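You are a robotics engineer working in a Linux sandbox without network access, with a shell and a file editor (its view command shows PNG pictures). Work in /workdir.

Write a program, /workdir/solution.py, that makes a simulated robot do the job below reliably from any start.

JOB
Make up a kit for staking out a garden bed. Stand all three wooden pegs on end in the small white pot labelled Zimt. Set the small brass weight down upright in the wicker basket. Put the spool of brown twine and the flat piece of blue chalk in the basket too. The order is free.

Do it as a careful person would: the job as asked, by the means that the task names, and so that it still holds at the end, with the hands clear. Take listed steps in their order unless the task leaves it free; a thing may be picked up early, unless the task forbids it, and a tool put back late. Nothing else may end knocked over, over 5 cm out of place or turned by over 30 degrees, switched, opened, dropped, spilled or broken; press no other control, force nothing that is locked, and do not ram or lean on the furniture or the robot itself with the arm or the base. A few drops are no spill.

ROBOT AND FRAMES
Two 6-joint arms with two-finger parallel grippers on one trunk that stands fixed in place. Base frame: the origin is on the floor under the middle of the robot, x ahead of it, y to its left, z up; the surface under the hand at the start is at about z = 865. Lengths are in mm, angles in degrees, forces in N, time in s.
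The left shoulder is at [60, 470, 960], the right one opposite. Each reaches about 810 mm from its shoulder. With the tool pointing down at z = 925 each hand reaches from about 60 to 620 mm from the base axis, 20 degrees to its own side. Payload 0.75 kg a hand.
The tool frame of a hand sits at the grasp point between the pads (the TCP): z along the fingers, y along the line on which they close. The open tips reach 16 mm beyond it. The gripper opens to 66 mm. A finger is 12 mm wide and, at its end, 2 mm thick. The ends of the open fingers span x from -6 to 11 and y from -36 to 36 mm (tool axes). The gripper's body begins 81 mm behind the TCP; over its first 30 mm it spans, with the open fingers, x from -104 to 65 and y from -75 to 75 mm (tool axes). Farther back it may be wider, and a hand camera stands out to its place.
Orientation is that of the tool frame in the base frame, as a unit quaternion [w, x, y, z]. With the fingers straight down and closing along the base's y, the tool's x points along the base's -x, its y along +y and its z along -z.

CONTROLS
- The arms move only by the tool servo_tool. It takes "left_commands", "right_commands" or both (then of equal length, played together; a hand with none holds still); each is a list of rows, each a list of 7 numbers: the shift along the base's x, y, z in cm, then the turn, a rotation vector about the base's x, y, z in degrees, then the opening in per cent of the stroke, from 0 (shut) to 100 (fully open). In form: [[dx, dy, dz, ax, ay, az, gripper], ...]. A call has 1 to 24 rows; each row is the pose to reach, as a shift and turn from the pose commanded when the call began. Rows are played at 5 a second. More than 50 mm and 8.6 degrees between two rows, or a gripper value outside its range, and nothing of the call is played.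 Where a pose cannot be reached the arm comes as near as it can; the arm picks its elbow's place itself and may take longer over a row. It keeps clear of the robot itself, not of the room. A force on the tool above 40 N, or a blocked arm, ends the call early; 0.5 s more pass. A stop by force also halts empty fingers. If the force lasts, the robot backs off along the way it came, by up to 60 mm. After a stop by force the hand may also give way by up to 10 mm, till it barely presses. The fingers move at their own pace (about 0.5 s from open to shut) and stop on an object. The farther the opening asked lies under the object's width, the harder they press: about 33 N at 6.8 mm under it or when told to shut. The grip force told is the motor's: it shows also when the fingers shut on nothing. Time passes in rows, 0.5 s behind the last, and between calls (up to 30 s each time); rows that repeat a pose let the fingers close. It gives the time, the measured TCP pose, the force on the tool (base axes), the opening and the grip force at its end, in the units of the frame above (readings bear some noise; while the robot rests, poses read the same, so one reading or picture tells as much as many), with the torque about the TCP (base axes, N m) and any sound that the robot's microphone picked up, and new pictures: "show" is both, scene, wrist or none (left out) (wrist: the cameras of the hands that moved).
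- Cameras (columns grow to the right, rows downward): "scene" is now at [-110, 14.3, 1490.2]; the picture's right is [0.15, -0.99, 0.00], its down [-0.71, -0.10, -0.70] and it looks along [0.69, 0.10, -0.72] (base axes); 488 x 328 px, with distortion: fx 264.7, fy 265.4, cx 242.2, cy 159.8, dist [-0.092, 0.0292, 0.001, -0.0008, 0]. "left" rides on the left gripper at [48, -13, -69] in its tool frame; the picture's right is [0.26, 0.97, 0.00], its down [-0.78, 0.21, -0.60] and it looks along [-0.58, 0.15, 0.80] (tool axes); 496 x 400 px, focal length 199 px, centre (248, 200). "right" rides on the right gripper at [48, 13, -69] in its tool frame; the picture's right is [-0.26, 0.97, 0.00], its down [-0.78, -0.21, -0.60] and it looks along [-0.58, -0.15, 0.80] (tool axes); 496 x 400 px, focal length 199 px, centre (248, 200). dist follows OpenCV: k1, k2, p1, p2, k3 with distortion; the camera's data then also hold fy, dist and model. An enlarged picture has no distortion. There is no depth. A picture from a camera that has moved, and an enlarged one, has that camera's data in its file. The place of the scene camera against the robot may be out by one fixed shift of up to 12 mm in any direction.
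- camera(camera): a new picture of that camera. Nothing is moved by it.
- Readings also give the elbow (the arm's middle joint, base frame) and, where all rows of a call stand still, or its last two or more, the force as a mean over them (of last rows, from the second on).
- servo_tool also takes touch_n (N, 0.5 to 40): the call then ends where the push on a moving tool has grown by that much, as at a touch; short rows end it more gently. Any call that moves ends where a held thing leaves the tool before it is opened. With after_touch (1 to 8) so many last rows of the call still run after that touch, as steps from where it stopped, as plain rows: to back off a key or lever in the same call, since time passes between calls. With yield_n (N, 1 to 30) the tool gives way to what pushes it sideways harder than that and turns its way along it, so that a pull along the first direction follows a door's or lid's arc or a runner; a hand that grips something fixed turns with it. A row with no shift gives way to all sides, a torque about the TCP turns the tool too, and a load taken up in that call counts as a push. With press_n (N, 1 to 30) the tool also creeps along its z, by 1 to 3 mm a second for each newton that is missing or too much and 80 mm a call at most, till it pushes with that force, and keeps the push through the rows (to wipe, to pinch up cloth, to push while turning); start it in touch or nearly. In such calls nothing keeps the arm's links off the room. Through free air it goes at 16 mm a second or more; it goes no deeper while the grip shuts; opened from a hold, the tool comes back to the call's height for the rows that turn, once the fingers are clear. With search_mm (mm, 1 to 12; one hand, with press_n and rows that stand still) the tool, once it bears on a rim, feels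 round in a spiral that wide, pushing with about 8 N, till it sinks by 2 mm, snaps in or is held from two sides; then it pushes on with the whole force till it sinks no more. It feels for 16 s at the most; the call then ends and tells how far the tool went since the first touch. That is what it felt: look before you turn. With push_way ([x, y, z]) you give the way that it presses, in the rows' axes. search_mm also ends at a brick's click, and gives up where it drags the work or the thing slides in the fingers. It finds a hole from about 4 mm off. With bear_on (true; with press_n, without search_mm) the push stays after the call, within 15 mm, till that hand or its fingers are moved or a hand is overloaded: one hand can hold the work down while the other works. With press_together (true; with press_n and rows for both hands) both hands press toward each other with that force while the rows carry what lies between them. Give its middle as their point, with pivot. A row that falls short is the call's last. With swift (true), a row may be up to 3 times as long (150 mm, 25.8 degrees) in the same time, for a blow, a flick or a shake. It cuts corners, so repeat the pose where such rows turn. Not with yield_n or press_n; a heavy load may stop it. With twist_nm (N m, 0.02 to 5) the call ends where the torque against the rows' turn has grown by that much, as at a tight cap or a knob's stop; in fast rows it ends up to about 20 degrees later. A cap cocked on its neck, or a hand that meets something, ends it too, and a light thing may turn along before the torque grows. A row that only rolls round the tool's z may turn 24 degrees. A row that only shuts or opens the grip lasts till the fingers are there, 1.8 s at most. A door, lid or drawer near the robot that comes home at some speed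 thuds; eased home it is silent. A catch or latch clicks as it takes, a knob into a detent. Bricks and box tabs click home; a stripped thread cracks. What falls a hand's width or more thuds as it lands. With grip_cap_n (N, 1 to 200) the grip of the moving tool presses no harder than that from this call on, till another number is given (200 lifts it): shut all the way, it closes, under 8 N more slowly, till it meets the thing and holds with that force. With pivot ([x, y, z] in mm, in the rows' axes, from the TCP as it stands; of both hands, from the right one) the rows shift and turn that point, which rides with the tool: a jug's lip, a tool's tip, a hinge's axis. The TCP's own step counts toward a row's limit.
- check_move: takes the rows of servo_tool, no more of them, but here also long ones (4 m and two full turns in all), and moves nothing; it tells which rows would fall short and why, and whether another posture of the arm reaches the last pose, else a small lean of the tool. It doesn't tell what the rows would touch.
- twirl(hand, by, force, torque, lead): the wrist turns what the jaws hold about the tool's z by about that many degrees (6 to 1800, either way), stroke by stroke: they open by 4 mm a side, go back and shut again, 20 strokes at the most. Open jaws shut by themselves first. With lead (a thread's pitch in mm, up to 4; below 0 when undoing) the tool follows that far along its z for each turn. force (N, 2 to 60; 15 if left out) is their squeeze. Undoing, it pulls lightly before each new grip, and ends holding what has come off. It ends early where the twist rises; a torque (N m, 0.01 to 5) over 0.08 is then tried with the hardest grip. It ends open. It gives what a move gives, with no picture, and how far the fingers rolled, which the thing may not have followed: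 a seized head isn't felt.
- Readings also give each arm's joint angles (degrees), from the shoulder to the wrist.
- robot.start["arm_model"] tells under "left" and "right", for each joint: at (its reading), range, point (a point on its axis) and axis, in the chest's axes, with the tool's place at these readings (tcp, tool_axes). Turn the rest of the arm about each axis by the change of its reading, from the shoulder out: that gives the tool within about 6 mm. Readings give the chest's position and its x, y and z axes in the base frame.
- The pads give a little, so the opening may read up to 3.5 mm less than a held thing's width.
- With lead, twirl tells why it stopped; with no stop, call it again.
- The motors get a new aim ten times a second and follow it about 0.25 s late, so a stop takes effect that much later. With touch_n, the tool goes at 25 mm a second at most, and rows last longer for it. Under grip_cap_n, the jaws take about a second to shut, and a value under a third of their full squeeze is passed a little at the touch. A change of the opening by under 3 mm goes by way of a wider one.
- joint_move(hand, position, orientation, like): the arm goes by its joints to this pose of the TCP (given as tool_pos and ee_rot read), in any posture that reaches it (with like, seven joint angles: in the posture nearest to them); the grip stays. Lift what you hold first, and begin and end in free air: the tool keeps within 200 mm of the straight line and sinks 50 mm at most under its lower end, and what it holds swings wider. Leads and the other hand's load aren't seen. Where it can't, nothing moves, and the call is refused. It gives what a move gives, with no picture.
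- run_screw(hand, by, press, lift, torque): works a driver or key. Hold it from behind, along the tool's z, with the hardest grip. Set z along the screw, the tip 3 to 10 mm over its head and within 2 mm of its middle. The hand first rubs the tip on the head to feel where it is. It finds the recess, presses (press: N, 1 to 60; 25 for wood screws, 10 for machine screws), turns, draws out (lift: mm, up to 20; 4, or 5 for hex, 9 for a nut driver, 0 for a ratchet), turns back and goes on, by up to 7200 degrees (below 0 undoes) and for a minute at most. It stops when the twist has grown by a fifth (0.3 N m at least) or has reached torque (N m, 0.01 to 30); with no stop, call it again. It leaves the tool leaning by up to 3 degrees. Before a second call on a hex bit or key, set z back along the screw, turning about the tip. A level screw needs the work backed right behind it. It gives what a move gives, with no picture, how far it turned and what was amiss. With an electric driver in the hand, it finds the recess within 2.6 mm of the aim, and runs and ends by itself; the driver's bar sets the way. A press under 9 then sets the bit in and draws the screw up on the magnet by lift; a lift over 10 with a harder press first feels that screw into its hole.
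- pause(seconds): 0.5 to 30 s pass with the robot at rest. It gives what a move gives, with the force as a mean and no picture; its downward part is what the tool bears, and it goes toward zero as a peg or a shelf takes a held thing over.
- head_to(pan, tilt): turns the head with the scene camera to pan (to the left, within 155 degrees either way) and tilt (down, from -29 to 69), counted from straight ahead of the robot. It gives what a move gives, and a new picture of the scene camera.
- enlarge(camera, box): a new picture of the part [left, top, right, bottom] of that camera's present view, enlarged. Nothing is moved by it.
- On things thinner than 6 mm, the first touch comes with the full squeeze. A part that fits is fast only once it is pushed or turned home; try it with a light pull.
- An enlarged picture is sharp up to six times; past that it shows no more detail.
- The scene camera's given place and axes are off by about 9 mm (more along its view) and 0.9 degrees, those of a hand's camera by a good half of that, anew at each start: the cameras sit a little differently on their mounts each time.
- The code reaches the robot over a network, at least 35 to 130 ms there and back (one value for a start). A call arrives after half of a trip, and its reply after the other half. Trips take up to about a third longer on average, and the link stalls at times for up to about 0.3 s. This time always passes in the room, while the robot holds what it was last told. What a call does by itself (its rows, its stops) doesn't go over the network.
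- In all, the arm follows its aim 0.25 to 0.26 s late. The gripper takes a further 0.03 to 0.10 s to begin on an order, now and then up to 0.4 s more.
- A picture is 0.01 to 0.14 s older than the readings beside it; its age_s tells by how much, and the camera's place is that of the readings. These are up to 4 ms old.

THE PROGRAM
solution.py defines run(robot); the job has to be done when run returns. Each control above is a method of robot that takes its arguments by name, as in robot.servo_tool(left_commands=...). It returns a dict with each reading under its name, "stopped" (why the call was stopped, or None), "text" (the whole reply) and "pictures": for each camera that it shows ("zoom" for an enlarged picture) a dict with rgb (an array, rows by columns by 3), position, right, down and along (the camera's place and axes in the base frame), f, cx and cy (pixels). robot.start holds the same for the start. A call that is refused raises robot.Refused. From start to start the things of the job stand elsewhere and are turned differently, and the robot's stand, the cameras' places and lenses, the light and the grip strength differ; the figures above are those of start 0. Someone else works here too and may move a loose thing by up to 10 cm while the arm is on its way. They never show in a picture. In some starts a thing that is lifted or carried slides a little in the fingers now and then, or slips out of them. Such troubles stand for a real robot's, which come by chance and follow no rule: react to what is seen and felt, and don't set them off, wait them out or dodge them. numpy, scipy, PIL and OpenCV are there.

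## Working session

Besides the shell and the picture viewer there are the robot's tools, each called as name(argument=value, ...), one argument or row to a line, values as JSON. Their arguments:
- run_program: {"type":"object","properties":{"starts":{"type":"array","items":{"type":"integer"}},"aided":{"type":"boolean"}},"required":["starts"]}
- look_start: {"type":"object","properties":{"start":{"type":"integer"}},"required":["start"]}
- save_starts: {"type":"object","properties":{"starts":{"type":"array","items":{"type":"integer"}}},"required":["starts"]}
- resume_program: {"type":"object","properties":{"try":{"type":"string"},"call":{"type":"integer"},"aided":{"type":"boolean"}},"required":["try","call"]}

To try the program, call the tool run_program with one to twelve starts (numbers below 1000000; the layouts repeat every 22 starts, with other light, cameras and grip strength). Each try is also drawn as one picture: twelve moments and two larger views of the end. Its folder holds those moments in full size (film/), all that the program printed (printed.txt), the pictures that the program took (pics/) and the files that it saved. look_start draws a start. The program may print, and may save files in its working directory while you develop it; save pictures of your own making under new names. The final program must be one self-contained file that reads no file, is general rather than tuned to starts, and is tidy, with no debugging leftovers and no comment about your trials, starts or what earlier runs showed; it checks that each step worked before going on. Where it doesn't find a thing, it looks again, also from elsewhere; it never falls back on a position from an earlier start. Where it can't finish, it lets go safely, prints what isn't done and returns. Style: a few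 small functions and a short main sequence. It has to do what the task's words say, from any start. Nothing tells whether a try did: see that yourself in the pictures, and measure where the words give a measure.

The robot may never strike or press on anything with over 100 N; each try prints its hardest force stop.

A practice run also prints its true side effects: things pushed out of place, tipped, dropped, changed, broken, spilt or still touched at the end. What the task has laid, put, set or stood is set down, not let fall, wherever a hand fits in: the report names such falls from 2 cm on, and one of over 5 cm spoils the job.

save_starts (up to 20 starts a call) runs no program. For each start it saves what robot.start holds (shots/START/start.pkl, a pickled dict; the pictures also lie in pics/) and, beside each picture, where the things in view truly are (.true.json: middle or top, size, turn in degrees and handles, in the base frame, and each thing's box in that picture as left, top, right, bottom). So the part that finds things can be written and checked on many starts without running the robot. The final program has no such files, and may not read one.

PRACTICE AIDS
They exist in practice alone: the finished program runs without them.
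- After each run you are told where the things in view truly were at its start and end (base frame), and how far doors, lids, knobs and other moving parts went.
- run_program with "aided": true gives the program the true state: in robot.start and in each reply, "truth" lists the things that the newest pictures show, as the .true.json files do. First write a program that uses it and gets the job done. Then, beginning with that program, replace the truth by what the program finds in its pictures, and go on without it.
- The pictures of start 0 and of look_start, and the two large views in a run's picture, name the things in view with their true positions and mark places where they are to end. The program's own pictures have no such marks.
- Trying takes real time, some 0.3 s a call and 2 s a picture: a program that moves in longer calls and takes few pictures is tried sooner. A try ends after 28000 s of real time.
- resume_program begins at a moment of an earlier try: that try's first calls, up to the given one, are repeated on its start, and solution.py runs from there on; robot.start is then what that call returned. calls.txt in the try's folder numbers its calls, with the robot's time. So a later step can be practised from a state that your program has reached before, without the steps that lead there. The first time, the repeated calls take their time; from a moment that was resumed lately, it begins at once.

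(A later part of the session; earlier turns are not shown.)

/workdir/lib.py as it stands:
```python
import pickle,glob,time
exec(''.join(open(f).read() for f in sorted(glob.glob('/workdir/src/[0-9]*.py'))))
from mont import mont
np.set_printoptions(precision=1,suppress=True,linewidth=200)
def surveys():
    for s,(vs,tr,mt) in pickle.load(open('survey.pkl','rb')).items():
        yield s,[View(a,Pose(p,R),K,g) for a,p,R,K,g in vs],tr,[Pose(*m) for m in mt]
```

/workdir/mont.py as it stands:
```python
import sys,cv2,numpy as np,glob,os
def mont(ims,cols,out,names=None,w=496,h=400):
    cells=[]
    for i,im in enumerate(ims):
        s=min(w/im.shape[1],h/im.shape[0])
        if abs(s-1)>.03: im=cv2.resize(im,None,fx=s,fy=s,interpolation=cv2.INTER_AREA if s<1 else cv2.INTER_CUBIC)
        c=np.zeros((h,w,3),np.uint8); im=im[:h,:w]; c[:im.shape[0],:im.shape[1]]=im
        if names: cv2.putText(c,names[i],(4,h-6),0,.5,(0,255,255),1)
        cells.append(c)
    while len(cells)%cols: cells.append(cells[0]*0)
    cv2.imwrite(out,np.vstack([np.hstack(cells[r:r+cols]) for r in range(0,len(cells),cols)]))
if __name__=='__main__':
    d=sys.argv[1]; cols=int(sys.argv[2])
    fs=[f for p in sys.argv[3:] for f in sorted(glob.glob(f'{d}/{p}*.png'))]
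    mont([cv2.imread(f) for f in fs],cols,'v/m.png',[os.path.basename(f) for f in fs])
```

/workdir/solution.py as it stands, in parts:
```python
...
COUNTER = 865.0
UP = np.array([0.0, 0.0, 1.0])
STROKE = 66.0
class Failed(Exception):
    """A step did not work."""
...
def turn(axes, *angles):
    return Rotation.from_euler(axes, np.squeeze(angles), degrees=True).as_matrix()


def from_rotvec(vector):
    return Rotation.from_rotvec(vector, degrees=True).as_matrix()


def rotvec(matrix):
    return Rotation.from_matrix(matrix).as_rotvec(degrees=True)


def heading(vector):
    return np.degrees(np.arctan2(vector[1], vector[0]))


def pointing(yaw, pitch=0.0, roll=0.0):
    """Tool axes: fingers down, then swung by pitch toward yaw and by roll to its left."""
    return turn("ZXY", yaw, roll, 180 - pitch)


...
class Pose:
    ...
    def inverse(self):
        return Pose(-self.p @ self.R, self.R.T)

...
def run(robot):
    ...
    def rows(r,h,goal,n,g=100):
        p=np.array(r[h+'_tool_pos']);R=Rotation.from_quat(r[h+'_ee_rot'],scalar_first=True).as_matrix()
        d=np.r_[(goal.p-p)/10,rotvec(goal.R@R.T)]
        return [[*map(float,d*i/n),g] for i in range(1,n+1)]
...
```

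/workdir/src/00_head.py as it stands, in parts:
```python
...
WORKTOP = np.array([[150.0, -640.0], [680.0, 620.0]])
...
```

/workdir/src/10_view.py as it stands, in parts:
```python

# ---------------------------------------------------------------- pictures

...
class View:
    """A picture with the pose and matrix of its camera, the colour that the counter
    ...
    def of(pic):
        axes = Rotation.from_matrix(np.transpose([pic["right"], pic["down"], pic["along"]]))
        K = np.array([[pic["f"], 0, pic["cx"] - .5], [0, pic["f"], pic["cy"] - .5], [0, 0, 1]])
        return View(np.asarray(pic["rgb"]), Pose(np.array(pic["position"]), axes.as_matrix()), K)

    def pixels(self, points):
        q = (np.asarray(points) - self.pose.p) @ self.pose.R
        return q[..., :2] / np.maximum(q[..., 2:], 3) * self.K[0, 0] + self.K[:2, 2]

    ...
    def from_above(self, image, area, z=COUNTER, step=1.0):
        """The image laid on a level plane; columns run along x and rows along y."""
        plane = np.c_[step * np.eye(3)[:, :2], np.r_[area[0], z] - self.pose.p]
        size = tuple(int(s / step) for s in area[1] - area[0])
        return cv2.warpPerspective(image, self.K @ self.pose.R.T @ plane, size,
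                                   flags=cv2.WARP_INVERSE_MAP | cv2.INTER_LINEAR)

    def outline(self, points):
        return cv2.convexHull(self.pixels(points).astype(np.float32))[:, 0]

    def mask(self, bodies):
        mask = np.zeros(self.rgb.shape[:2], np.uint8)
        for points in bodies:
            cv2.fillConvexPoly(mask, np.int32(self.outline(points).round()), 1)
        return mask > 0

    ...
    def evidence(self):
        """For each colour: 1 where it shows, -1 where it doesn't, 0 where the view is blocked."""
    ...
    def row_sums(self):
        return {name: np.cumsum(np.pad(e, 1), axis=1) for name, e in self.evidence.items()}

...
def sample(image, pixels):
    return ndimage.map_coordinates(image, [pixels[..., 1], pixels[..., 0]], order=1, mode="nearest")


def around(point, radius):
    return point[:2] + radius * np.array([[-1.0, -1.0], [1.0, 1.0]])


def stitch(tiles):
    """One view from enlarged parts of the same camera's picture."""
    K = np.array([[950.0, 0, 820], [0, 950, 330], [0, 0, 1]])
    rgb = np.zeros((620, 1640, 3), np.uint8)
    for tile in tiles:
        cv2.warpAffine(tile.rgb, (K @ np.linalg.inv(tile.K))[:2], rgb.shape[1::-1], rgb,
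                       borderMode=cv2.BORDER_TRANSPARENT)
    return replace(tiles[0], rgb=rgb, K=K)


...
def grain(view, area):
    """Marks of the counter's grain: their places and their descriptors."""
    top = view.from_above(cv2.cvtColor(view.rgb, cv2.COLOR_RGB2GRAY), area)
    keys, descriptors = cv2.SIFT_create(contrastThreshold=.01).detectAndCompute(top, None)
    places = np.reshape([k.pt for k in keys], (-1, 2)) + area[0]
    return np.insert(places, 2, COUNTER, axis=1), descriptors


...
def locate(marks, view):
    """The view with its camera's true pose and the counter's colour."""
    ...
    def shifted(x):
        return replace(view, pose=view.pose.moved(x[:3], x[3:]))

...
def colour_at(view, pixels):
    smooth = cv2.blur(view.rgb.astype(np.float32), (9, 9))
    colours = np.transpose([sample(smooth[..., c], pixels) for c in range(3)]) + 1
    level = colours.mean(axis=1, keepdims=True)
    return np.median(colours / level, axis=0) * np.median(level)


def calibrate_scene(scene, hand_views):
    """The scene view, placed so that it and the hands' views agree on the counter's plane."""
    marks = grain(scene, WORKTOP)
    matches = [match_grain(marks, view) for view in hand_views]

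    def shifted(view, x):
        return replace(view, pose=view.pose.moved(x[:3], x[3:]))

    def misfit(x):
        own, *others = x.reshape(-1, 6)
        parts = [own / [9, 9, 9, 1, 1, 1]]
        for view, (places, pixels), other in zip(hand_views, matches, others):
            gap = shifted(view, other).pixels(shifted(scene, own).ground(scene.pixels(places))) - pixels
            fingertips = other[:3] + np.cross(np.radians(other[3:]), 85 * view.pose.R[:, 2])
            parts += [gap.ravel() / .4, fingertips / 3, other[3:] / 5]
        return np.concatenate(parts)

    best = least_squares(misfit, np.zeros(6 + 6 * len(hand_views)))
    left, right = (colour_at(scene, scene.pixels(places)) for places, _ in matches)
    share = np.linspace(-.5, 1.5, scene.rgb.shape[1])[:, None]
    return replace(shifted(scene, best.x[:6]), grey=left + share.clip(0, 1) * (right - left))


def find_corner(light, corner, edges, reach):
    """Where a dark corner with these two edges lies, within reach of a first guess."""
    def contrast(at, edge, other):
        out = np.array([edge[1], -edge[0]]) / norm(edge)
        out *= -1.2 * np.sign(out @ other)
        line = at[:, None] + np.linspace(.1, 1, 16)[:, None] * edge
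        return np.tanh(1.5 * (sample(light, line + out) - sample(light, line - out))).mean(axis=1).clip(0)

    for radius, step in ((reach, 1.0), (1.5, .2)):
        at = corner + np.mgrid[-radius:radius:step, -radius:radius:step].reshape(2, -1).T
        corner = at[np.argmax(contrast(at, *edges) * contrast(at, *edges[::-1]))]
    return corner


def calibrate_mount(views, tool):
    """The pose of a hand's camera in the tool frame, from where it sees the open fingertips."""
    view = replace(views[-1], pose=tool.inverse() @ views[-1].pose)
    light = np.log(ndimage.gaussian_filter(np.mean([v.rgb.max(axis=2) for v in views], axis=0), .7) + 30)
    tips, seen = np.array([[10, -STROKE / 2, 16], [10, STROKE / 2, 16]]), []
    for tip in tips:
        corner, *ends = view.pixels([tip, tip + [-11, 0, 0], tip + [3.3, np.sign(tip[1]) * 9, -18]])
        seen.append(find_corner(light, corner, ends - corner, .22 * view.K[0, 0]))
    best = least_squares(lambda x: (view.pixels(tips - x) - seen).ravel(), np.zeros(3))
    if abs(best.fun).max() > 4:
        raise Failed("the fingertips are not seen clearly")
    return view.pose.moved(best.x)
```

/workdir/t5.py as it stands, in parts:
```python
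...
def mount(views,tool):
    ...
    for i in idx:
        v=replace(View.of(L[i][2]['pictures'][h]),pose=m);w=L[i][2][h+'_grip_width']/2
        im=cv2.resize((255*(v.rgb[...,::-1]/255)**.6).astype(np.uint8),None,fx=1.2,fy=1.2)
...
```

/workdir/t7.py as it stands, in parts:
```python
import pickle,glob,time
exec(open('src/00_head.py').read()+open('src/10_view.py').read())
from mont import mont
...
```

```bash
cd /workdir && python - <<'E'
s=open('src/10_view.py').read()
a=s.index('    left, right = (colour_at(scene');b=s.index('def find_corner')
s=s[:a]+'''    return shifted(scene, best.x[:6]), [colour_at(scene, scene.pixels(places)) for places, _ in matches]


'''+s[b:]
s=s.replace('''"""The scene view, placed so that it and the hands' views agree on the counter's plane."""''','''"""The scene view, placed so that it and the hands' views agree on the counter's plane,
    and the colour that the counter has in it under each hand."""''')
s=s.replace('''def stitch(tiles):''','''def enlarged(robot, camera, wide, window):
    """A new picture of one window of a wide view."""
    pic = robot.enlarge(camera=camera, box=[float(edge) for edge in window])["pictures"]["zoom"]
    return replace(wide, rgb=np.asarray(pic["rgb"]), K=View.of(pic).K)


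def close_up(robot, camera, wide, point, radius):
    """A new picture of what lies within radius of a point."""
    size = np.array(wide.rgb.shape[1::-1])
    half = size * np.clip(radius / norm(point - wide.pose.p) * wide.K[0, 0] / size[1], 1 / 12, .49)
    centre = wide.pixels(point).clip(half + 1, size - half - 1)
    return enlarged(robot, camera, wide, [*centre - half, *centre + half])


def stitch(tiles):''')
s=s.replace('''def calibrate_mount(views, tool):''','''def calibrate_mount(view, tool):''')
s=s.replace("view = replace(views[-1], pose=tool.inverse() @ views[-1].pose)","view = replace(view, pose=tool.inverse() @ view.pose)")
s=s.replace("np.mean([v.rgb.max(axis=2) for v in views], axis=0)","np.float32(view.rgb.max(axis=2))")
open('src/10_view.py','w').write(s)
E
cat > src/20_things.py <<'E'


# ---------------------------------------------------------------- things

def ring(z, rx, ry=None, count=12):
    angles = np.linspace(0, 2 * np.pi, count, endpoint=False)
    return np.c_[rx * np.cos(angles), (ry or rx) * np.sin(angles), np.full(count, z)]


def lathed(*profile):
    return np.vstack([ring(*section) for section in profile])


def box(xs, ys, zs):
    return np.stack(np.meshgrid(xs, ys, zs), axis=-1).reshape(-1, 3).astype(float)


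def rounded_square(z, half):
    points = ring(0, 1, count=48)
    return half * points / norm(points, 8, axis=1, keepdims=True) + z * UP


def cloud(parts, count=400):
    """Points spread through convex parts, most of them near the faces."""
    random = np.random.default_rng(0)
    return np.vstack([random.dirichlet(np.full(len(p), 1.2 / len(p)), count) @ p for p in parts])


@dataclass(frozen=True, eq=False)
class Kind:
    """What a thing looks like: convex parts round its middle, with its own axis along z.
    Each rest is a way to lie still: the tilt of that axis and the height of the middle.
    It is pinched across its own y, at one of the given places along the axis."""
    name: str
    colour: str
    parts: tuple
    rests: tuple
    width: float = 0.0
    pinches: tuple = (0,)


PEG = Kind("peg", "wood", (lathed((-51, 6), (44, 6), (51, 2)),), ((90, 6),), 11.5, (-36, 26))
WEIGHT = Kind("weight", "brass", (lathed((-19, 12), (3, 12), (7, 5)), lathed((9, 5), (14, 6), (19, 3))),
              ((0, 19), (90, 12)), 24, (-5,))
SPOOL = Kind("spool", "wood", (lathed((-17, 12.7), (17, 12.7)),), ((0, 17), (90, 13)), 25)
CHALK = Kind("chalk", "blue", (box((-3, 3), (-14.5, 14.5), (-21.5, 21.5)),), ((90, 3.5),), 30)
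POT = Kind("pot", "white", (np.vstack([rounded_square(-35, 28), rounded_square(35, 28)]),), ((0, 35),))
BASKET = Kind("basket", "wicker", (lathed((-51, 97, 87, 40), (48, 138.5, 124, 40)),), ((0, 51),))

POT_FLOOR, BASKET_FLOOR = COUNTER + 4, COUNTER + 6
POT_WALL = np.vstack([rounded_square(z, half) for z in range(-35, 36, 7) for half in (24, 28)])
BASKET_WALL = lathed(*[(z, 118 + .42 * z + out, 106 + .37 * z + out, 100)
                       for z in range(-44, 53, 8) for out in (-6, 3)])


@dataclass(frozen=True, eq=False)
class Thing:
    kind: Kind
    pose: Pose

    @property
    def axis(self):
        return self.pose.R[:, 2]

    @property
    def upright(self):
        return abs(self.axis[2]) > .7

    def parts(self, margin=0.0):
        return [self.pose(p * (1 + margin / abs(p).max(axis=0))) for p in self.kind.parts]

    def distance(self, other):
        """How far the farthest bit of this thing lies from the other."""
        return cKDTree(np.vstack(other.parts())).query(np.vstack(self.parts()))[0].max()


def coverage(view, thing):
    """The evidence for the thing's colour, summed over the pixels within its outline."""
    total = 0.0
    for part in thing.parts():
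        corners = view.outline(part)
        edges = np.roll(corners, -1, axis=0) - corners
        line = corners[:, None] + np.linspace(.025, .975, 20)[:, None] * edges[:, None]
        total += sample(view.row_sums[thing.kind.colour], line + [.5, 1]).mean(axis=1) @ edges[:, 1]
    return total


def agreement(views, thing, on_counter=False):
    """From 0 to 1, how well the thing's colour fills its outline and ends there."""
    hit, miss = 0.0, 0.0
    for view in views:
        own = view.evidence[thing.kind.colour]
        inside, edge, near = (view.mask(thing.parts(margin)) for margin in (0, 2, 11))
        stray = ((own > 0) | (on_counter & (view.evidence["counter"] < 0))) & near & ~edge
        size = 1 + cv2.contourArea(view.outline(np.vstack(thing.parts())))
        hit += (own[inside] > 0).sum() / size
        miss += ((own[inside] < 0).sum() + stray.sum()) / size
    return hit / max(hit + miss, .6)


def fit(views, thing, ways=np.eye(6)[[0, 1, 5]]):
    """The thing, moved by a mix of the given ways (shift and spin) to where it fits best."""
    sizes = [1 + cv2.contourArea(view.outline(thing.parts()[0])) for view in views]

    def moved(x):
        return replace(thing, pose=thing.pose.moved(*np.split(x @ ways, 2)))

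    def cost(x):
        trial = moved(x)
        return -sum(coverage(view, trial) / size for view, size in zip(views, sizes))

    x = np.zeros(len(ways))
    for spread in (4, 1.5):
        start = x + spread * np.eye(len(x) + 1, len(x), -1)
        x = minimize(cost, x, method="Nelder-Mead", options=dict(initial_simplex=start, xatol=.1, fatol=1e-3)).x
    return moved(x)


def peaks(maps, area, step, count):
    """The highest local peaks of a stack of score maps, as (place, index of the map)."""
    best = np.max(maps, axis=0)
    rows, columns = np.nonzero((best == ndimage.maximum_filter(best, 9)) & (best > .02))
    order = np.argsort(-best[rows, columns])[:count]
    return [(area[0] + step * np.array([c, r]), np.argmax([m[r, c] for m in maps]))
            for r, c in zip(rows[order], columns[order])]


def candidates(kind, rest, views, area, floor):
    """Likely poses of a thing in one rest, from its footprint's match with the views."""
    step, z = 2.0, floor + rest[1]
    top = np.mean([v.from_above(v.evidence[kind.colour].clip(0), area, z, step) for v in views], axis=0)
    turns = [turn("ZY", yaw, rest[0]) for yaw in range(0, 180, 10 if rest[0] else 30)]
    half, maps = int(norm(kind.parts[0], axis=1).max() / step) + 5, []
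    for R in turns:
        kernel = np.zeros((2 * half + 1,) * 2, np.float32)
        for margin, weight in ((6, -1), (0, 1)):
            corners = Thing(kind, Pose(np.zeros(3), R)).parts(margin)[0][:, :2] / step + half
            cv2.fillConvexPoly(kernel, cv2.convexHull(np.int32(corners.round())), weight)
        maps.append(cv2.filter2D(top, -1, kernel / (kernel > 0).sum(), borderType=cv2.BORDER_CONSTANT))
    return [Thing(kind, Pose(np.r_[place, z], turn("Z", flip) @ turns[i]))
            for place, i in peaks(maps, area, step, 10 if kind is PEG else 6) for flip in {0, 2 * rest[0]}]


def find(kind, views, area, floor=COUNTER, least=.6):
    """All things of that kind that the views show in the area, the best match first."""
    fitted = [fit(views, thing) for rest in kind.rests for thing in candidates(kind, rest, views, area, floor)]
    scores, found = [agreement(views, thing, floor == COUNTER) for thing in fitted], []
    for score, thing in sorted(zip(scores, fitted), key=lambda pair: -pair[0]):
        if score > least and all(norm(thing.pose.p - other.pose.p) > max(10, kind.width) for other in found):
            found.append(thing)
            note("found", kind.name, thing.pose.p, thing.axis, round(score, 2))
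    return found


def pot_contrast(view, places, yaw):
    """How clearly a white square rim shows round each of these places."""
    inner, rim, outer = (sample(view.whiteness, view.pixels(places[:, None] + rounded_square(34.5, half) @ turn("Z", -yaw)))
                         for half in (22.5, 26, 29.5))
    return (np.tanh(4 * (rim - inner)) + np.tanh(4 * (rim - outer))).mean(axis=1) / 2


def find_pot(view, area):
    """The pot, by its rim; None where the view shows none in the area."""
    z, step = COUNTER + 35, 1.5
    top = view.from_above(view.whiteness, area, z + 34.5, step)
    top = np.tanh(4 * (top - cv2.GaussianBlur(top, (0, 0), 3)))
    yaws, maps = np.arange(0, 90, 6), []
    for yaw in yaws:
        corners = (rounded_square(0, 26) @ turn("Z", -yaw))[:, :2] / step + 25
        kernel = cv2.polylines(np.zeros((51, 51), np.float32), [np.int32(corners.round())], True, 1)
        maps.append(cv2.filter2D(top, -1, kernel / kernel.sum(), borderType=cv2.BORDER_CONSTANT))
    best, pot = .3, None
    for place, i in peaks(maps, area, step, 8):
        places = np.r_[place, z] + box(np.arange(-2.5, 2.6, .5), np.arange(-2.5, 2.6, .5), [0])
        for yaw in yaws[i] + np.arange(-6, 6.1, 1.5):
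            contrast = pot_contrast(view, places, yaw)
            if contrast.max() > best:
                best, pot = contrast.max(), Thing(POT, Pose(places[contrast.argmax()], turn("Z", yaw)))
    note("pot", pot and pot.pose.p, round(best, 2))
    return pot
E
cat > src/30_arm.py <<'E'


# ---------------------------------------------------------------- arms

def finger_parts(opening):
    """Convex parts of both fingers in the tool frame."""
    sections = ((16, -2, 10, 0, 2), (-22, -20, 17, 4, 19), (-32, -25, 27, 5, 23), (-62, -28, 29, 5, 27))
    slices = [[box((x0, x1), side * (opening / 2 + np.array([y0, y1])), [z]) for z, x0, x1, y0, y1 in sections]
              for side in (-1, 1)]
    return [np.vstack(part) for finger in slices for part in (finger[:2], finger[1:])]


BODY_PARTS = [box((-35, 25), (-75, 75), (-115, -81)), box((-35, 35), (-45, 45), (-240, -62)),
              box((-104, -35), (-25, 25), (-135, -88)), box((35, 65), (-25, 25), (-100, -60))]


def excess(value, low, high):
    return max(low - value, value - high, 0)


class Hand:
    """One arm with its gripper and camera. error is the shift and spin from the read pose to the true one."""

    def __init__(self, robot, name, side):
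        self.robot, self.name, self.reply = robot, name, robot.start
        self.shoulder = np.array([60.0, 470 * side, 960])
        self.home = Pose(np.array([270.0, 300 * side, 1170]), pointing(0, 12))
        self.error, self.opening = np.zeros((2, 3)), STROKE
        self.mount = self.grey = None

    def read(self, what):
        return np.array(self.reply[f"{self.name}_{what}"])

    @property
    def reading(self):
        return Pose(self.read("tool_pos"), Rotation.from_quat(np.roll(self.read("ee_rot"), -1)).as_matrix())

    @property
    def pose(self):
        return self.reading.moved(*self.error)

    @property
    def holding(self):
        return self.opening == 0 and self.read("grip_width") > 4

    def forearm(self, wrist):
        """The forearm's axes when the wrist is there, with the elbow up."""
        reach = wrist - self.shoulder
        span = norm(reach)
        droop = np.arccos(np.clip((300 ** 2 + span ** 2 - 306 ** 2) / (600 * span), -1, 1)) - np.arcsin(reach[2] / span)
        return turn("ZY", heading(reach), np.degrees(droop))

    def posture(self, pose):
        """The wrist's place and its roll, bend and twist for a pose of the tool."""
        wrist = pose([0, 0, -200])
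        x, y, z = pose.R.T @ self.forearm(wrist)
        angles = np.arctan2(z[1], -z[2]), np.arctan2(norm(z[1:]), z[0]), np.arctan2(y[0], -x[0])
        return np.array([wrist, np.degrees(angles)])

    def strain(self, pose):
        """0 for a comfortable pose, and about 25 at the limit of a joint."""
        wrist, (roll, bend, twist) = self.posture(pose)
        reach = wrist - self.shoulder
        return sum(e ** 2 for e in (excess(norm(reach), 190, 530) / 11, excess(norm(reach[:2]), 140, 999) / 16,
                                    excess(roll, -135, 135) / 5, excess(twist, -135, 135) / 5,
                                    excess(bend, 38, 103) / 4))

    def path(self, goal, count, arch):
        """Read poses from here to the goal; the wrist's joints turn evenly, so none meets its limit."""
        start, goal = self.reading, goal.moved(*-self.error)
        first, last = self.posture(start), self.posture(goal)
        for share in np.linspace(0, 1, count + 1):
            wrist, angles = first + share * (last - first)
            yield Pose(start.p + share * (goal.p - start.p) + arch * np.sin(np.pi * share) * UP,
                       self.forearm(wrist) @ turn("XYX", *angles) @ turn("Y", 90))

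    def play(self, poses, **options):
        """Play the poses after the first as rows. Tells whether a touch ended them."""
        held = self.holding
        for i in range(0, len(poses) - 1, 24):
            rows = [np.r_[(pose.p - poses[i].p) / 10, rotvec(pose.R @ poses[i].R.T), 100 * self.opening / STROKE].tolist()
                    for pose in poses[i + 1:i + 25]]
            self.reply = self.robot.servo_tool(**{f"{self.name}_commands": rows}, **options)
            if held and not self.holding:
                raise Failed("the fingers hold nothing")
            if self.reply["stopped"] and not options:
                raise Failed(f"the {self.name} arm was stopped: {self.reply['stopped']}")
            if self.reply["stopped"]:
                return True
        return False

    def move(self, goal, stride=25, arch=0, **options):
        """Go to the goal in rows of at most stride."""
        for count in range(1, 200):
            poses = list(self.path(goal, count, arch))
            if all(norm(b.p - a.p) < stride and norm(rotvec(b.R @ a.R.T)) < 8 for a, b in zip(poses, poses[1:])):
                return self.play(poses, **options)

    def settle(self, goal, within=2.0):
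        """Go to the goal and make up for the joints' friction."""
        for _ in range(4):
            if norm(self.pose.p - goal.p) < within and norm(rotvec(self.pose.R @ goal.R.T)) < within:
                return
            self.move(goal, 15)
        if norm(self.pose.p - goal.p) > within + 6:
            raise Failed(f"the {self.name} hand does not get there")

    def travel(self, goal):
        self.move(goal, 25 if self.holding else 40, min(35, norm(goal.p[:2] - self.pose.p[:2]) / 4))
        self.settle(goal, 8)

    def lower(self, goal):
        """Feel the way down to the goal. Tells how far before it something was in the way."""
        way = (goal.p - self.pose.p) / norm(goal.p - self.pose.p)
        self.move(self.pose.moved(8 * way), 4)
        self.move(goal, 3, touch_n=7)
        return (goal.p - self.pose.p) @ way

    def grip(self, opening):
        self.opening = min(opening, STROKE)
        self.play([self.reading] * 4)

    def look(self, marks):
        """A wide picture. Where it shows the counter, the hand's true pose is taken from it."""
        pic = self.robot.camera(camera=self.name)["pictures"][self.name]
        view = replace(View.of(pic), pose=self.pose @ self.mount, grey=self.grey)
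        try:
            view = locate(marks, view)
        except Failed:
            note("no grain")
        true, self.grey = view.pose @ self.mount.inverse(), view.grey
        self.error = np.array([true.p - self.reading.p, rotvec(true.R @ self.reading.R.T)])
        note("look", self.name, true.p, *self.error)
        return replace(view, blockers=tuple(map(true, finger_parts(self.read("grip_width")))))
E
cat > src/40_plan.py <<'E'


# ---------------------------------------------------------------- planning

LIFT = 125.0


def above(tool, height):
    """The tool's pose on its way in: back along a steep tool's lean, straight over a flat one."""
    lean = tool.R[:, 2] * [1, 1, 0]
    return tool.moved(height * (UP - (lean / 2 if norm(lean) < .72 else 0)))


def holds(thing, pitches):
    """Poses of the tool in the thing's frame that pinch it, with the fingertips just off the ground."""
    ground = min(part[:, 2].min() for part in thing.parts())
    yaw, tips = heading(thing.pose.R[:, 1]) - 90, box((-2, 10), (-thing.kind.width / 2 - 8, thing.kind.width / 2 + 8), [16])
    for pinch, side, pitch, roll in product(thing.kind.pinches, (0,) if thing.upright else (0, 180), pitches, (0, -15, 15)):
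        R = pointing(yaw + side, pitch, roll)
        tool = Pose(thing.pose([0, 0, pinch]) - R @ [4, 0, 10], R)
        tool = tool.moved(UP * max(0, ground + 1 - tool(tips)[:, 2].min()))
        yield thing.pose.inverse() @ tool, (pitch / 20) ** 2 + (roll / 7) ** 2


@lru_cache
def bodies(kind):
    """Search trees of the gripper, opened for a thing of this kind, and of that thing."""
    return cKDTree(cloud(finger_parts(kind.width + 14) + BODY_PARTS, 1500)), cKDTree(cloud(kind.parts))


def gap(tree, pose, obstacles):
    return min(20, tree.query(pose.inverse()(obstacles), distance_upper_bound=20)[0].min(initial=20))


def cheapest(hand, kind, hold, poses, obstacles, limit=np.inf):
    """Of these poses of a held thing, the one with most room and least strain, as (cost, pose)."""
    gripper, body = bodies(kind)
    middle, best = np.mean([pose.p for pose in poses], axis=0), (limit, None)
    obstacles = obstacles[norm((obstacles - middle)[:, :2], axis=1) < 260]
    tools = [pose @ hold for pose in poses]
    strains = [hand.strain(tool) + hand.strain(above(tool, LIFT)) for tool in tools]
    for strain, pose, tool in sorted(zip(strains, poses, tools), key=lambda item: item[0]):
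        cost = strain + 2 * (1 - np.tanh((pose.p - middle)[:2] @ tool.R[:2, 2] / 15))
        for height in (0, LIFT / 3, LIFT * 2 / 3):
            if cost < best[0] and strain < 40:
                room = gap(gripper, above(tool, height), obstacles)
                own_room = gap(body, above(tool, height) @ hold.inverse(), obstacles)
                cost += (20 / room) ** 2 + (12 / (own_room + 1)) ** 2 if room > 2.5 else np.inf
        if cost < best[0] and strain < 40:
            best = cost, pose
    return best


def plan(hand, thing, targets, obstacles):
    """The tool's pose for the grasp that suits both the place of the thing and one of its targets."""
    erect = abs(targets[0].R[2, 2]) > .7 and not thing.upright
    starts = [thing.pose.moved(0, yaw * UP) for yaw in range(0, 360, 15 if thing.upright else 360)]
    options = []
    for hold, cost in holds(thing, (-40, -30, 30, 40) if erect else (-30, -15, 0, 15, 30)):
        pick, start = cheapest(hand, thing.kind, hold, starts, obstacles)
        options.append((cost + pick, hold, start))
    best, grasp = np.inf, None
    for cost, hold, start in sorted(options, key=lambda option: option[0]):
        if cost < best:
            place, target = cheapest(hand, thing.kind, hold, targets, obstacles, best - cost)
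            if target:
                best, grasp = cost + place, start @ hold
                note("plan", round(cost, 1), round(place, 1), hold.p, grasp.R[:, 2] * 10, hand.posture(grasp)[1], hand.posture(target @ hold)[1])
    if grasp is None:
        raise Failed(f"there is no way to take the {thing.kind.name}")
    return grasp


def turned(thing, places):
    """Poses of the thing at these places, lying as it does now but turned any way round."""
    return [Pose(place, turn("Z", yaw) @ thing.pose.R) for yaw in range(0, 360, 15) for place in places]


def basket_targets(basket, thing):
    height = thing.pose.p[2] - min(part[:, 2].min() for part in thing.parts())
    return turned(thing, basket.pose(np.vstack([ring(0, 44, 38), [0, 0, 0]]) + (BASKET_FLOOR + height - basket.pose.p[2]) * UP))


def pot_targets(pot):
    """Poses of a peg, either end down, that leans a little toward a corner of the pot."""
    targets = []
    for out in ring(0, 1, count=4) @ (pot.pose.R @ turn("Z", 45)).T:
        lean = from_rotvec(5 * np.cross(UP, out))
        middle = np.r_[pot.pose.p[:2], POT_FLOOR] + 12 * out + lean @ (51 * UP)
        targets += [Pose(middle, lean @ turn("ZY", yaw, flip)) for yaw in range(0, 360, 15) for flip in (0, 180)]
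    return targets
E
cat > src/50_job.py <<'E'


# ---------------------------------------------------------------- the workplace

class Workplace:
    """The robot's hands and cameras, placed against the counter, and where the basket and the pot are."""

    def __init__(self, robot):
        self.robot, self.hands = robot, (Hand(robot, "left", 1), Hand(robot, "right", -1))
        self.scene = self.greys = self.marks = self.basket = self.pot = None
        self.contents = {BASKET: np.zeros((0, 3)), POT: np.zeros((0, 3))}

    def calibrate(self):
        hand_views = []
        for hand in self.hands:
            hand.travel(hand.home)
            wide = View.of(self.robot.camera(camera=hand.name)["pictures"][hand.name])
            hand.mount = calibrate_mount(enlarged(self.robot, hand.name, wide, (108, 10, 388, 236)), hand.reading)
            hand_views.append(replace(wide, pose=hand.pose @ hand.mount))
        wide = View.of(self.robot.head_to(pan=0, tilt=52)["pictures"]["scene"])
        windows = [np.array([[u, v], [u + .48, v + .33]]) * wide.K[0, 0] + wide.K[:2, 2]
                   for v in (-.34, -.02) for u in (-.92, -.46, 0, .46)]
        whole = stitch([enlarged(self.robot, "scene", wide, window.ravel()) for window in windows])
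        whole, self.greys = calibrate_scene(whole, hand_views)
        self.scene, self.marks = replace(wide, pose=whole.pose), grain(whole, WORKTOP)
        for hand, view in zip(self.hands, hand_views):
            hand.grey = locate(self.marks, view).grey
        whole = replace(whole, grey=np.mean(self.greys, axis=0))
        self.basket, self.pot = first(find(BASKET, [whole], WORKTOP), BASKET), first([find_pot(whole, WORKTOP)], POT)

    def scene_view(self, point, radius):
        share = np.clip(.5 + point[1] / 600, 0, 1)
        wide = replace(self.scene, grey=share * self.greys[0] + (1 - share) * self.greys[1])
        return close_up(self.robot, "scene", wide, point, radius)

    def see_basket(self):
        view = self.scene_view(self.basket.pose.p, 210)
        hands = tuple(hand.pose(part) for hand in self.hands for part in finger_parts(30) + BODY_PARTS)
        self.basket = first(find(BASKET, [replace(view, blockers=hands)], around(self.basket.pose.p, 280))[:1], BASKET)
        return view

    def blocked(self, view):
        """The view, knowing that the basket and the pot with its pegs hide a part of the counter."""
        pot = self.pot.pose(np.vstack([rounded_square(-35, 30), rounded_square(75, 40)]))
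        return replace(view, blockers=view.blockers + (pot, *self.basket.parts(3)))

    def containers(self):
        return np.vstack([self.basket.pose(BASKET_WALL), self.basket.pose.p + self.contents[BASKET],
                          self.pot.pose(POT_WALL), self.pot.pose.p + self.contents[POT]])


def first(things, kind):
    if not things or things[0] is None:
        raise Failed(f"the {kind.name} is not seen")
    return things[0]


def clutter(work, views, area, things):
    """Points of all that stands round the first thing; the back of the counter counts as full."""
    grid = box(*(np.arange(*limits, 6) for limits in area.T), COUNTER + np.arange(6, 40, 8))
    seen = np.array([sample(view.evidence["counter"], view.pixels(grid)) for view in views])
    solid = grid[(seen < 0).all(axis=0)]
    known = [cloud(thing.parts()) for thing in things]
    solid = solid[cKDTree(np.vstack(known)[:, :2]).query(solid[:, :2])[0] > 20]
    back = max(work.basket.pose.p[0] + 150, work.pot.pose.p[0] + 50, things[0].pose.p[0] + 50)
    wall = box(back + np.arange(0, 100, 20), np.arange(*WORKTOP[:, 1], 10), COUNTER + np.arange(10, 101, 10))
    return np.vstack([solid[solid[:, 0] < back], wall, *known[1:]])


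def search(work, kind):
    """A thing of that kind on the counter, the hand on its side and the clutter round it; or None."""
    for hand in work.hands[::1 if kind is PEG else -1]:
        hand.travel(hand.home)
        middle = np.r_[work.basket.pose.p[0] + 20, hand.home.p[1] * .95, COUNTER]
        area = middle[:2] + np.array([[-200, -330], [200, 330]])
        views = [work.blocked(view) for view in (work.scene_view(middle, 290), hand.look(work.marks))]
        things = find(kind, views, area)
        if things:
            return hand, things[0], clutter(work, views, area, things)


def look_into(work, hand, container, radius):
    """A close view of the container from straight above."""
    eye = np.r_[container.pose.p[:2], 1125]
    turns = [pointing(yaw, -20, roll) for yaw in range(0, 360, 15) for roll in (-20, 0, 20)]
    hand.opening = STROKE
    hand.travel(min((Pose(eye - R @ hand.mount.p, R) for R in turns),
                    key=lambda pose: hand.strain(pose) + norm(hand.posture(pose)[1] - hand.posture(hand.pose)[1]) / 60))
    return close_up(work.robot, hand.name, hand.look(work.marks), container.pose.p, radius)


# ---------------------------------------------------------------- the steps

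def pick_up(work, hand, thing, targets, obstacles, floor=COUNTER):
    """Take the thing and lift it. Gives the thing as it lay and the tool's pose in its frame."""
    kind, grasp, heights = thing.kind, plan(hand, thing, targets(thing), obstacles), [LIFT, 40]
    for _ in range(8):
        hand.opening = STROKE
        hand.travel(above(grasp, heights[0]))
        seen = find(kind, [work.blocked(hand.look(work.marks))], around(thing.pose.p, 170), floor, .5)
        seen = first(sorted(seen, key=thing.distance), kind)
        if seen.distance(thing) > 9:
            note("moved")
            hand.move(above(grasp, LIFT))
            grasp, heights = plan(hand, seen, targets(seen), obstacles), [LIFT, 40]
        else:
            spin = 0 if thing.upright else (heading(seen.axis) - heading(thing.axis) + 90) % 180 - 90
            grasp = Pose(seen.pose.p, turn("Z", spin)) @ grasp.moved(-thing.pose.p)
            heights.pop(0)
        thing = seen
        if not heights:
            break
    hand.opening = kind.width + 14
    hand.move(above(grasp, 36))
    hand.settle(above(grasp, 32))
    short = hand.lower(grasp)
    note("at grasp", short, hand.pose.p - grasp.p, rotvec(hand.pose.R @ grasp.R.T))
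    if heights or short > 5:
        raise Failed(f"the fingers do not get round the {kind.name}")
    hand.grip(0)
    if abs(hand.read("grip_width") - kind.width + 1) > 5:
        raise Failed(f"the {kind.name} is not gripped well")
    hold = thing.pose.inverse() @ hand.pose
    hand.move(above(hand.pose, LIFT), 12)
    return thing, hold


def let_go(hand):
    hand.grip(hand.read("grip_width") + 11)
    hand.move(above(hand.pose, 1010 - min(hand.pose.p[2], 950)), 15)


def put_in_basket(work, hand, thing, others):
    def targets(thing):
        return basket_targets(work.basket, thing)

    thing, hold = pick_up(work, hand, thing, targets, np.vstack([others, work.containers()]))
    for _ in range(3):
        before = work.basket
        goal = first([cheapest(hand, thing.kind, hold, targets(thing), work.containers())[1]], BASKET) @ hold
        hand.travel(above(goal, LIFT))
        work.see_basket()
        if work.basket.distance(before) < 14:
            break
    hand.look(work.marks)
    hand.settle(above(goal, 30), 3)
    short = hand.lower(above(goal, -3))
    note("set down", short, hand.pose.p - goal.p, hand.read("contact_force"))
    let_go(hand)
    work.contents[BASKET] = np.vstack([work.contents[BASKET], (goal @ hold.inverse())(cloud(thing.kind.parts)) - work.basket.pose.p])


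def watch(work, hand, point):
    """Bring the hand's camera to bear on a point, and give its wide view."""
    R = pointing(heading(point - hand.shoulder), 48)
    hand.travel(Pose(point - 320 * R[:, 2], R))
    return hand.look(work.marks)


def measure_peg(views, guess):
    ways = np.diag([1, 1, 1, 1.2, 1.2, 0])[:5]
    trials = [replace(guess, pose=guess.pose.moved(shift)) for shift in (np.zeros(3), *ring(0, 12, count=4))]
    peg = max((fit(views, fit(views, trial, ways), ways) for trial in trials), key=lambda peg: agreement(views, peg))
    note("held peg", peg.pose.p - guess.pose.p, rotvec(peg.pose.R @ guess.pose.R.T), [round(agreement([v], peg), 2) for v in views])
    return peg


def stand_in_pot(work, hand, peg, others):
    peg, hold = pick_up(work, hand, peg, lambda _: pot_targets(work.pot), np.vstack([others, work.containers()]))
    target = cheapest(hand, PEG, hold, pot_targets(work.pot), np.vstack([others, work.containers()]))[1]
    hand.travel(above(target @ hold, LIFT))
    other = work.hands[hand is work.hands[0]]
    point = work.pot.pose.p + 85 * UP
    wide = watch(work, other, work.pot.pose.p + 20 * UP)
    for _ in range(3):
        views = [work.scene_view(point, 140), close_up(work.robot, other.name, wide, point, 125)]
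        pots = [find_pot(view, around(point, 150)) for view in views]
        peg = measure_peg(views, Thing(PEG, hand.pose @ hold.inverse()))
        hold = peg.pose.inverse() @ hand.pose
        goal = Pose(target.p, from_rotvec(np.degrees(np.cross(peg.axis, target.R[:, 2]))) @ peg.pose.R) @ hold
        off = peg.distance(Thing(PEG, target.moved(LIFT * UP)))
        note("off", off)
        hand.settle(above(goal, LIFT))
        if off < 5:
            break
    short = hand.lower(goal)
    note("peg down", short, (hand.pose @ hold.inverse()).p - target.p, rotvec(hand.pose.R @ goal.R.T), hand.read("contact_force"))
    close_up(work.robot, other.name, wide, work.pot.pose.p + 30 * UP, 70)
    let_go(hand)
    close_up(work.robot, other.name, wide, work.pot.pose.p + 30 * UP, 70)
    other.travel(other.home)


def see_pegs_in_pot(work, hand):
    top = look_into(work, hand, work.pot, 70)
    hand.travel(hand.home)
    side = work.scene_view(work.pot.pose.p, 110)
    find_pot(top, around(work.pot.pose.p, 100))
    work.pot = first([find_pot(side, around(work.pot.pose.p, 150))], POT)
    side = replace(side, blockers=tuple(work.pot.parts()))
    grid = box(np.arange(-51, 52, 3), np.arange(-51, 52, 3), np.arange(-20, 73, 4))
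    seen = [sample(view.evidence["wood"], view.pixels(work.pot.pose.p + grid)) for view in (top, side)]
    work.contents[POT] = grid[(seen[0] > 0) & (seen[1] >= 0)]


def run(robot):
    work = Workplace(robot)
    work.calibrate()
    for kind in (CHALK, SPOOL, WEIGHT):
        hand, thing, others = search(work, kind)
        put_in_basket(work, hand, thing, others)
        look_into(work, hand, work.basket, 110)
        hand.travel(hand.home)
        work.scene_view(work.basket.pose.p, 110)
    for _ in range(3):
        hand, thing, others = search(work, PEG)
        stand_in_pot(work, hand, thing, others)
        see_pegs_in_pot(work, hand)
E
cat > src/dev.py <<'E'


# ---- development only
import pickle, traceback, time
np.set_printoptions(precision=1, suppress=True, linewidth=220, legacy='1.25')
LOG, LINES = [], []
def note(*a):
    LINES.append(f'[{len(LOG) - 1}] ' + ' '.join(str(round(float(x), 2)) if isinstance(x, float) else str(x) for x in a))
    if globals().get('ECHO'): print(LINES[-1])
class Logged:
    def __init__(s, robot): s._r = robot; s.start = robot.start; s.Refused = robot.Refused; LOG.append(('start', {}, robot.start))
    def __getattr__(s, name):
        def call(**k):
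            r = getattr(s._r, name)(**k); LOG.append((name, k, r))
            if name == 'servo_tool':
                h = 'left' if 'left_commands' in k else 'right'; rows = k[h + '_commands']
                note('    .', h[0], 't', r['time_s'], len(rows), np.array(rows[-1]) * [10, 10, 10, 1, 1, 1, .66], {a: b for a, b in k.items() if 'comm' not in a} or '', '->', np.array(r[h + '_tool_pos']), 'F', np.array(r[h + '_contact_force']), 'w', r[h + '_grip_width'], r['stopped'] or '',
                     *[(a, b) for a, b in r.items() if ' ' in a and not any(w in a for w in ('joint', 'chest', 'head pan')) or a in ('sound', 'heard')])
            return r
        return call
_run = run
def run(robot):
    del LOG[:], LINES[:]
    try: _run(Logged(robot))
    except Exception: note(traceback.format_exc()); print(traceback.format_exc()[-600:])
    finally:
        if not globals().get('ECHO'):
            pickle.dump(LOG, open('log.pkl', 'wb')); open('notes.txt', 'w').write('\n'.join(LINES) + '\n')
E
cat > build.sh <<'E'
cd /workdir; cat src/[0-9]*.py src/dev.py > solution.py; python -c "import ast;ast.parse(open('solution.py').read())"; wc -l solution.py
E
sed -i "s#^from mont#exec(open('/workdir/src/dev.py').read());ECHO=True\nfrom mont#" lib.py
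sh build.sh
cat > t13.py <<'E'
from lib import *
class R: start={}
for s,vs,tr,mt in surveys():
    ECHO=False
    w=Workplace(R);w.basket=find(BASKET,vs[:1],WORKTOP)[0];w.pot=find_pot(vs[0],WORKTOP)
    vs=[vs[0]]+[replace(v,blockers=tuple((v.pose@m.inverse())(p) for p in finger_parts(66))) for v,m in zip(vs[1:],mt)]
    print('start',s)
    for k in (CHALK,SPOOL,WEIGHT,PEG):
        i=0 if k is PEG else 1;hand=w.hands[i];vv=[w.blocked(vs[0]),w.blocked(vs[1+i])]
        middle = np.r_[w.basket.pose.p[0] + 20, hand.home.p[1] * .95, COUNTER]
        area = middle[:2] + np.array([[-200, -330], [200, 330]])
        f=find(k,vv,area)
        for j in range(len(f)):
            t0=time.time();o=np.vstack([clutter(w,vv,area,f[j:]),w.containers()])
            tg=pot_targets(w.pot) if k is PEG else basket_targets(w.basket,f[j])
            try: g=plan(hand,f[j],tg,o)
            except Failed as e: print(e);continue
            c,t=cheapest(hand,k,f[j].pose.inverse()@g,tg,o);C=w.pot if k is PEG else w.basket
            w.contents[C.kind]=np.vstack([w.contents[C.kind],t(cloud(k.parts))-C.pose.p])
            print(' ',k.name,LINES[-1][9:],(t.p-C.pose.p)[:2],round(time.time()-t0,1))
E
python t13.py
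```

```text
923 solution.py
[-1] found basket [387.7  11.5 916. ] [0. 0. 1.] 0.97
[-1] pot [473.5 300.  900. ] 0.71
start 4
[-1] found chalk [ 456.  -356.6  868.5] [0.6 0.8 0. ] 0.95
[-1] plan 6.5 46.4 [-14.    0.   -6.5] [ 1.5  2.1 -9.7] [ 14.5  46.4 126.4] [ -11.4   70.1 -131.1]
[-1] plan 7.5 23.0 [-16.    0.    1.3] [ 1.5  2.1 -9.7] [ 14.1  47.  -52.4] [-0.3 62.1  1.2]
[-1] plan 8.3 4.5 [-16.9   0.   -1.5] [ 2.9  4.1 -8.7] [ 39.   37.2 -78.4] [-2.8 40.8  5.3]
  chalk  8.3 4.5 [-16.9   0.   -1.5] [ 2.9  4.1 -8.7] [ 39.   37.2 -78.4] [-2.8 40.8  5.3] [-1.2 38. ] 1.0
[-1] found spool [ 268.3 -228.3  882. ] [0. 0. 1.] 0.97
[-1] plan 6.5 47.7 [6.5 0.  8.6] [-2.5  0.6 -9.7] [13.2 66.1 47.2] [  -9.8   68.9 -139.5]
[-1] plan 6.5 22.7 [ 1.3 -0.  10.7] [-2.5  0.6 -9.7] [  13.4   66.  -131.8] [  9.7  63.6 -39.3]
[-1] plan 8.2 6.3 [-1.5  0.  10.7] [ 4.4 -2.3 -8.7] [-35.4  59.3 116.2] [-16.5  45.8  32.9]
  spool  8.2 6.3 [-1.5  0.  10.7] [ 4.4 -2.3 -8.7] [-35.4  59.3 116.2] [-16.5  45.8  32.9] [44.   1.3] 1.9
[-1] found weight [ 492.5 -149.2  884. ] [0. 0. 1.] 0.9
[-1] plan 12.9 21.5 [1.3 2.8 5.3] [ 2.4  2.7 -9.3] [  6.8  45.7 -63.5] [-18.9  64.5  15. ]
[-1] plan 14.2 11.9 [ 1.3 -2.8  5.3] [ 2.5  2.6 -9.3] [ 6.  45.6 30.6] [ 8.6 53.1 22.6]
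  weight  14.2 11.9 [ 1.3 -2.8  5.3] [ 2.5  2.6 -9.3] [ 6.  45.6 30.6] [ 8.6 53.1 22.6] [-38.7  17.8] 2.0
[-1] found peg [319.7 302.  871. ] [ 0.1 -1.   0. ] 0.98
[-1] found peg [383.7 185.5 871. ] [0.9 0.4 0. ] 0.9
[-1] found peg [293.1 417.4 871. ] [0.7 0.7 0. ] 0.87
[-1] plan 8.2 9.0 [-13.9   0.  -37.5] [ 0.5 -5.  -8.7] [-41.4  47.6 106.3] [-60.5  70.8 -62.1]
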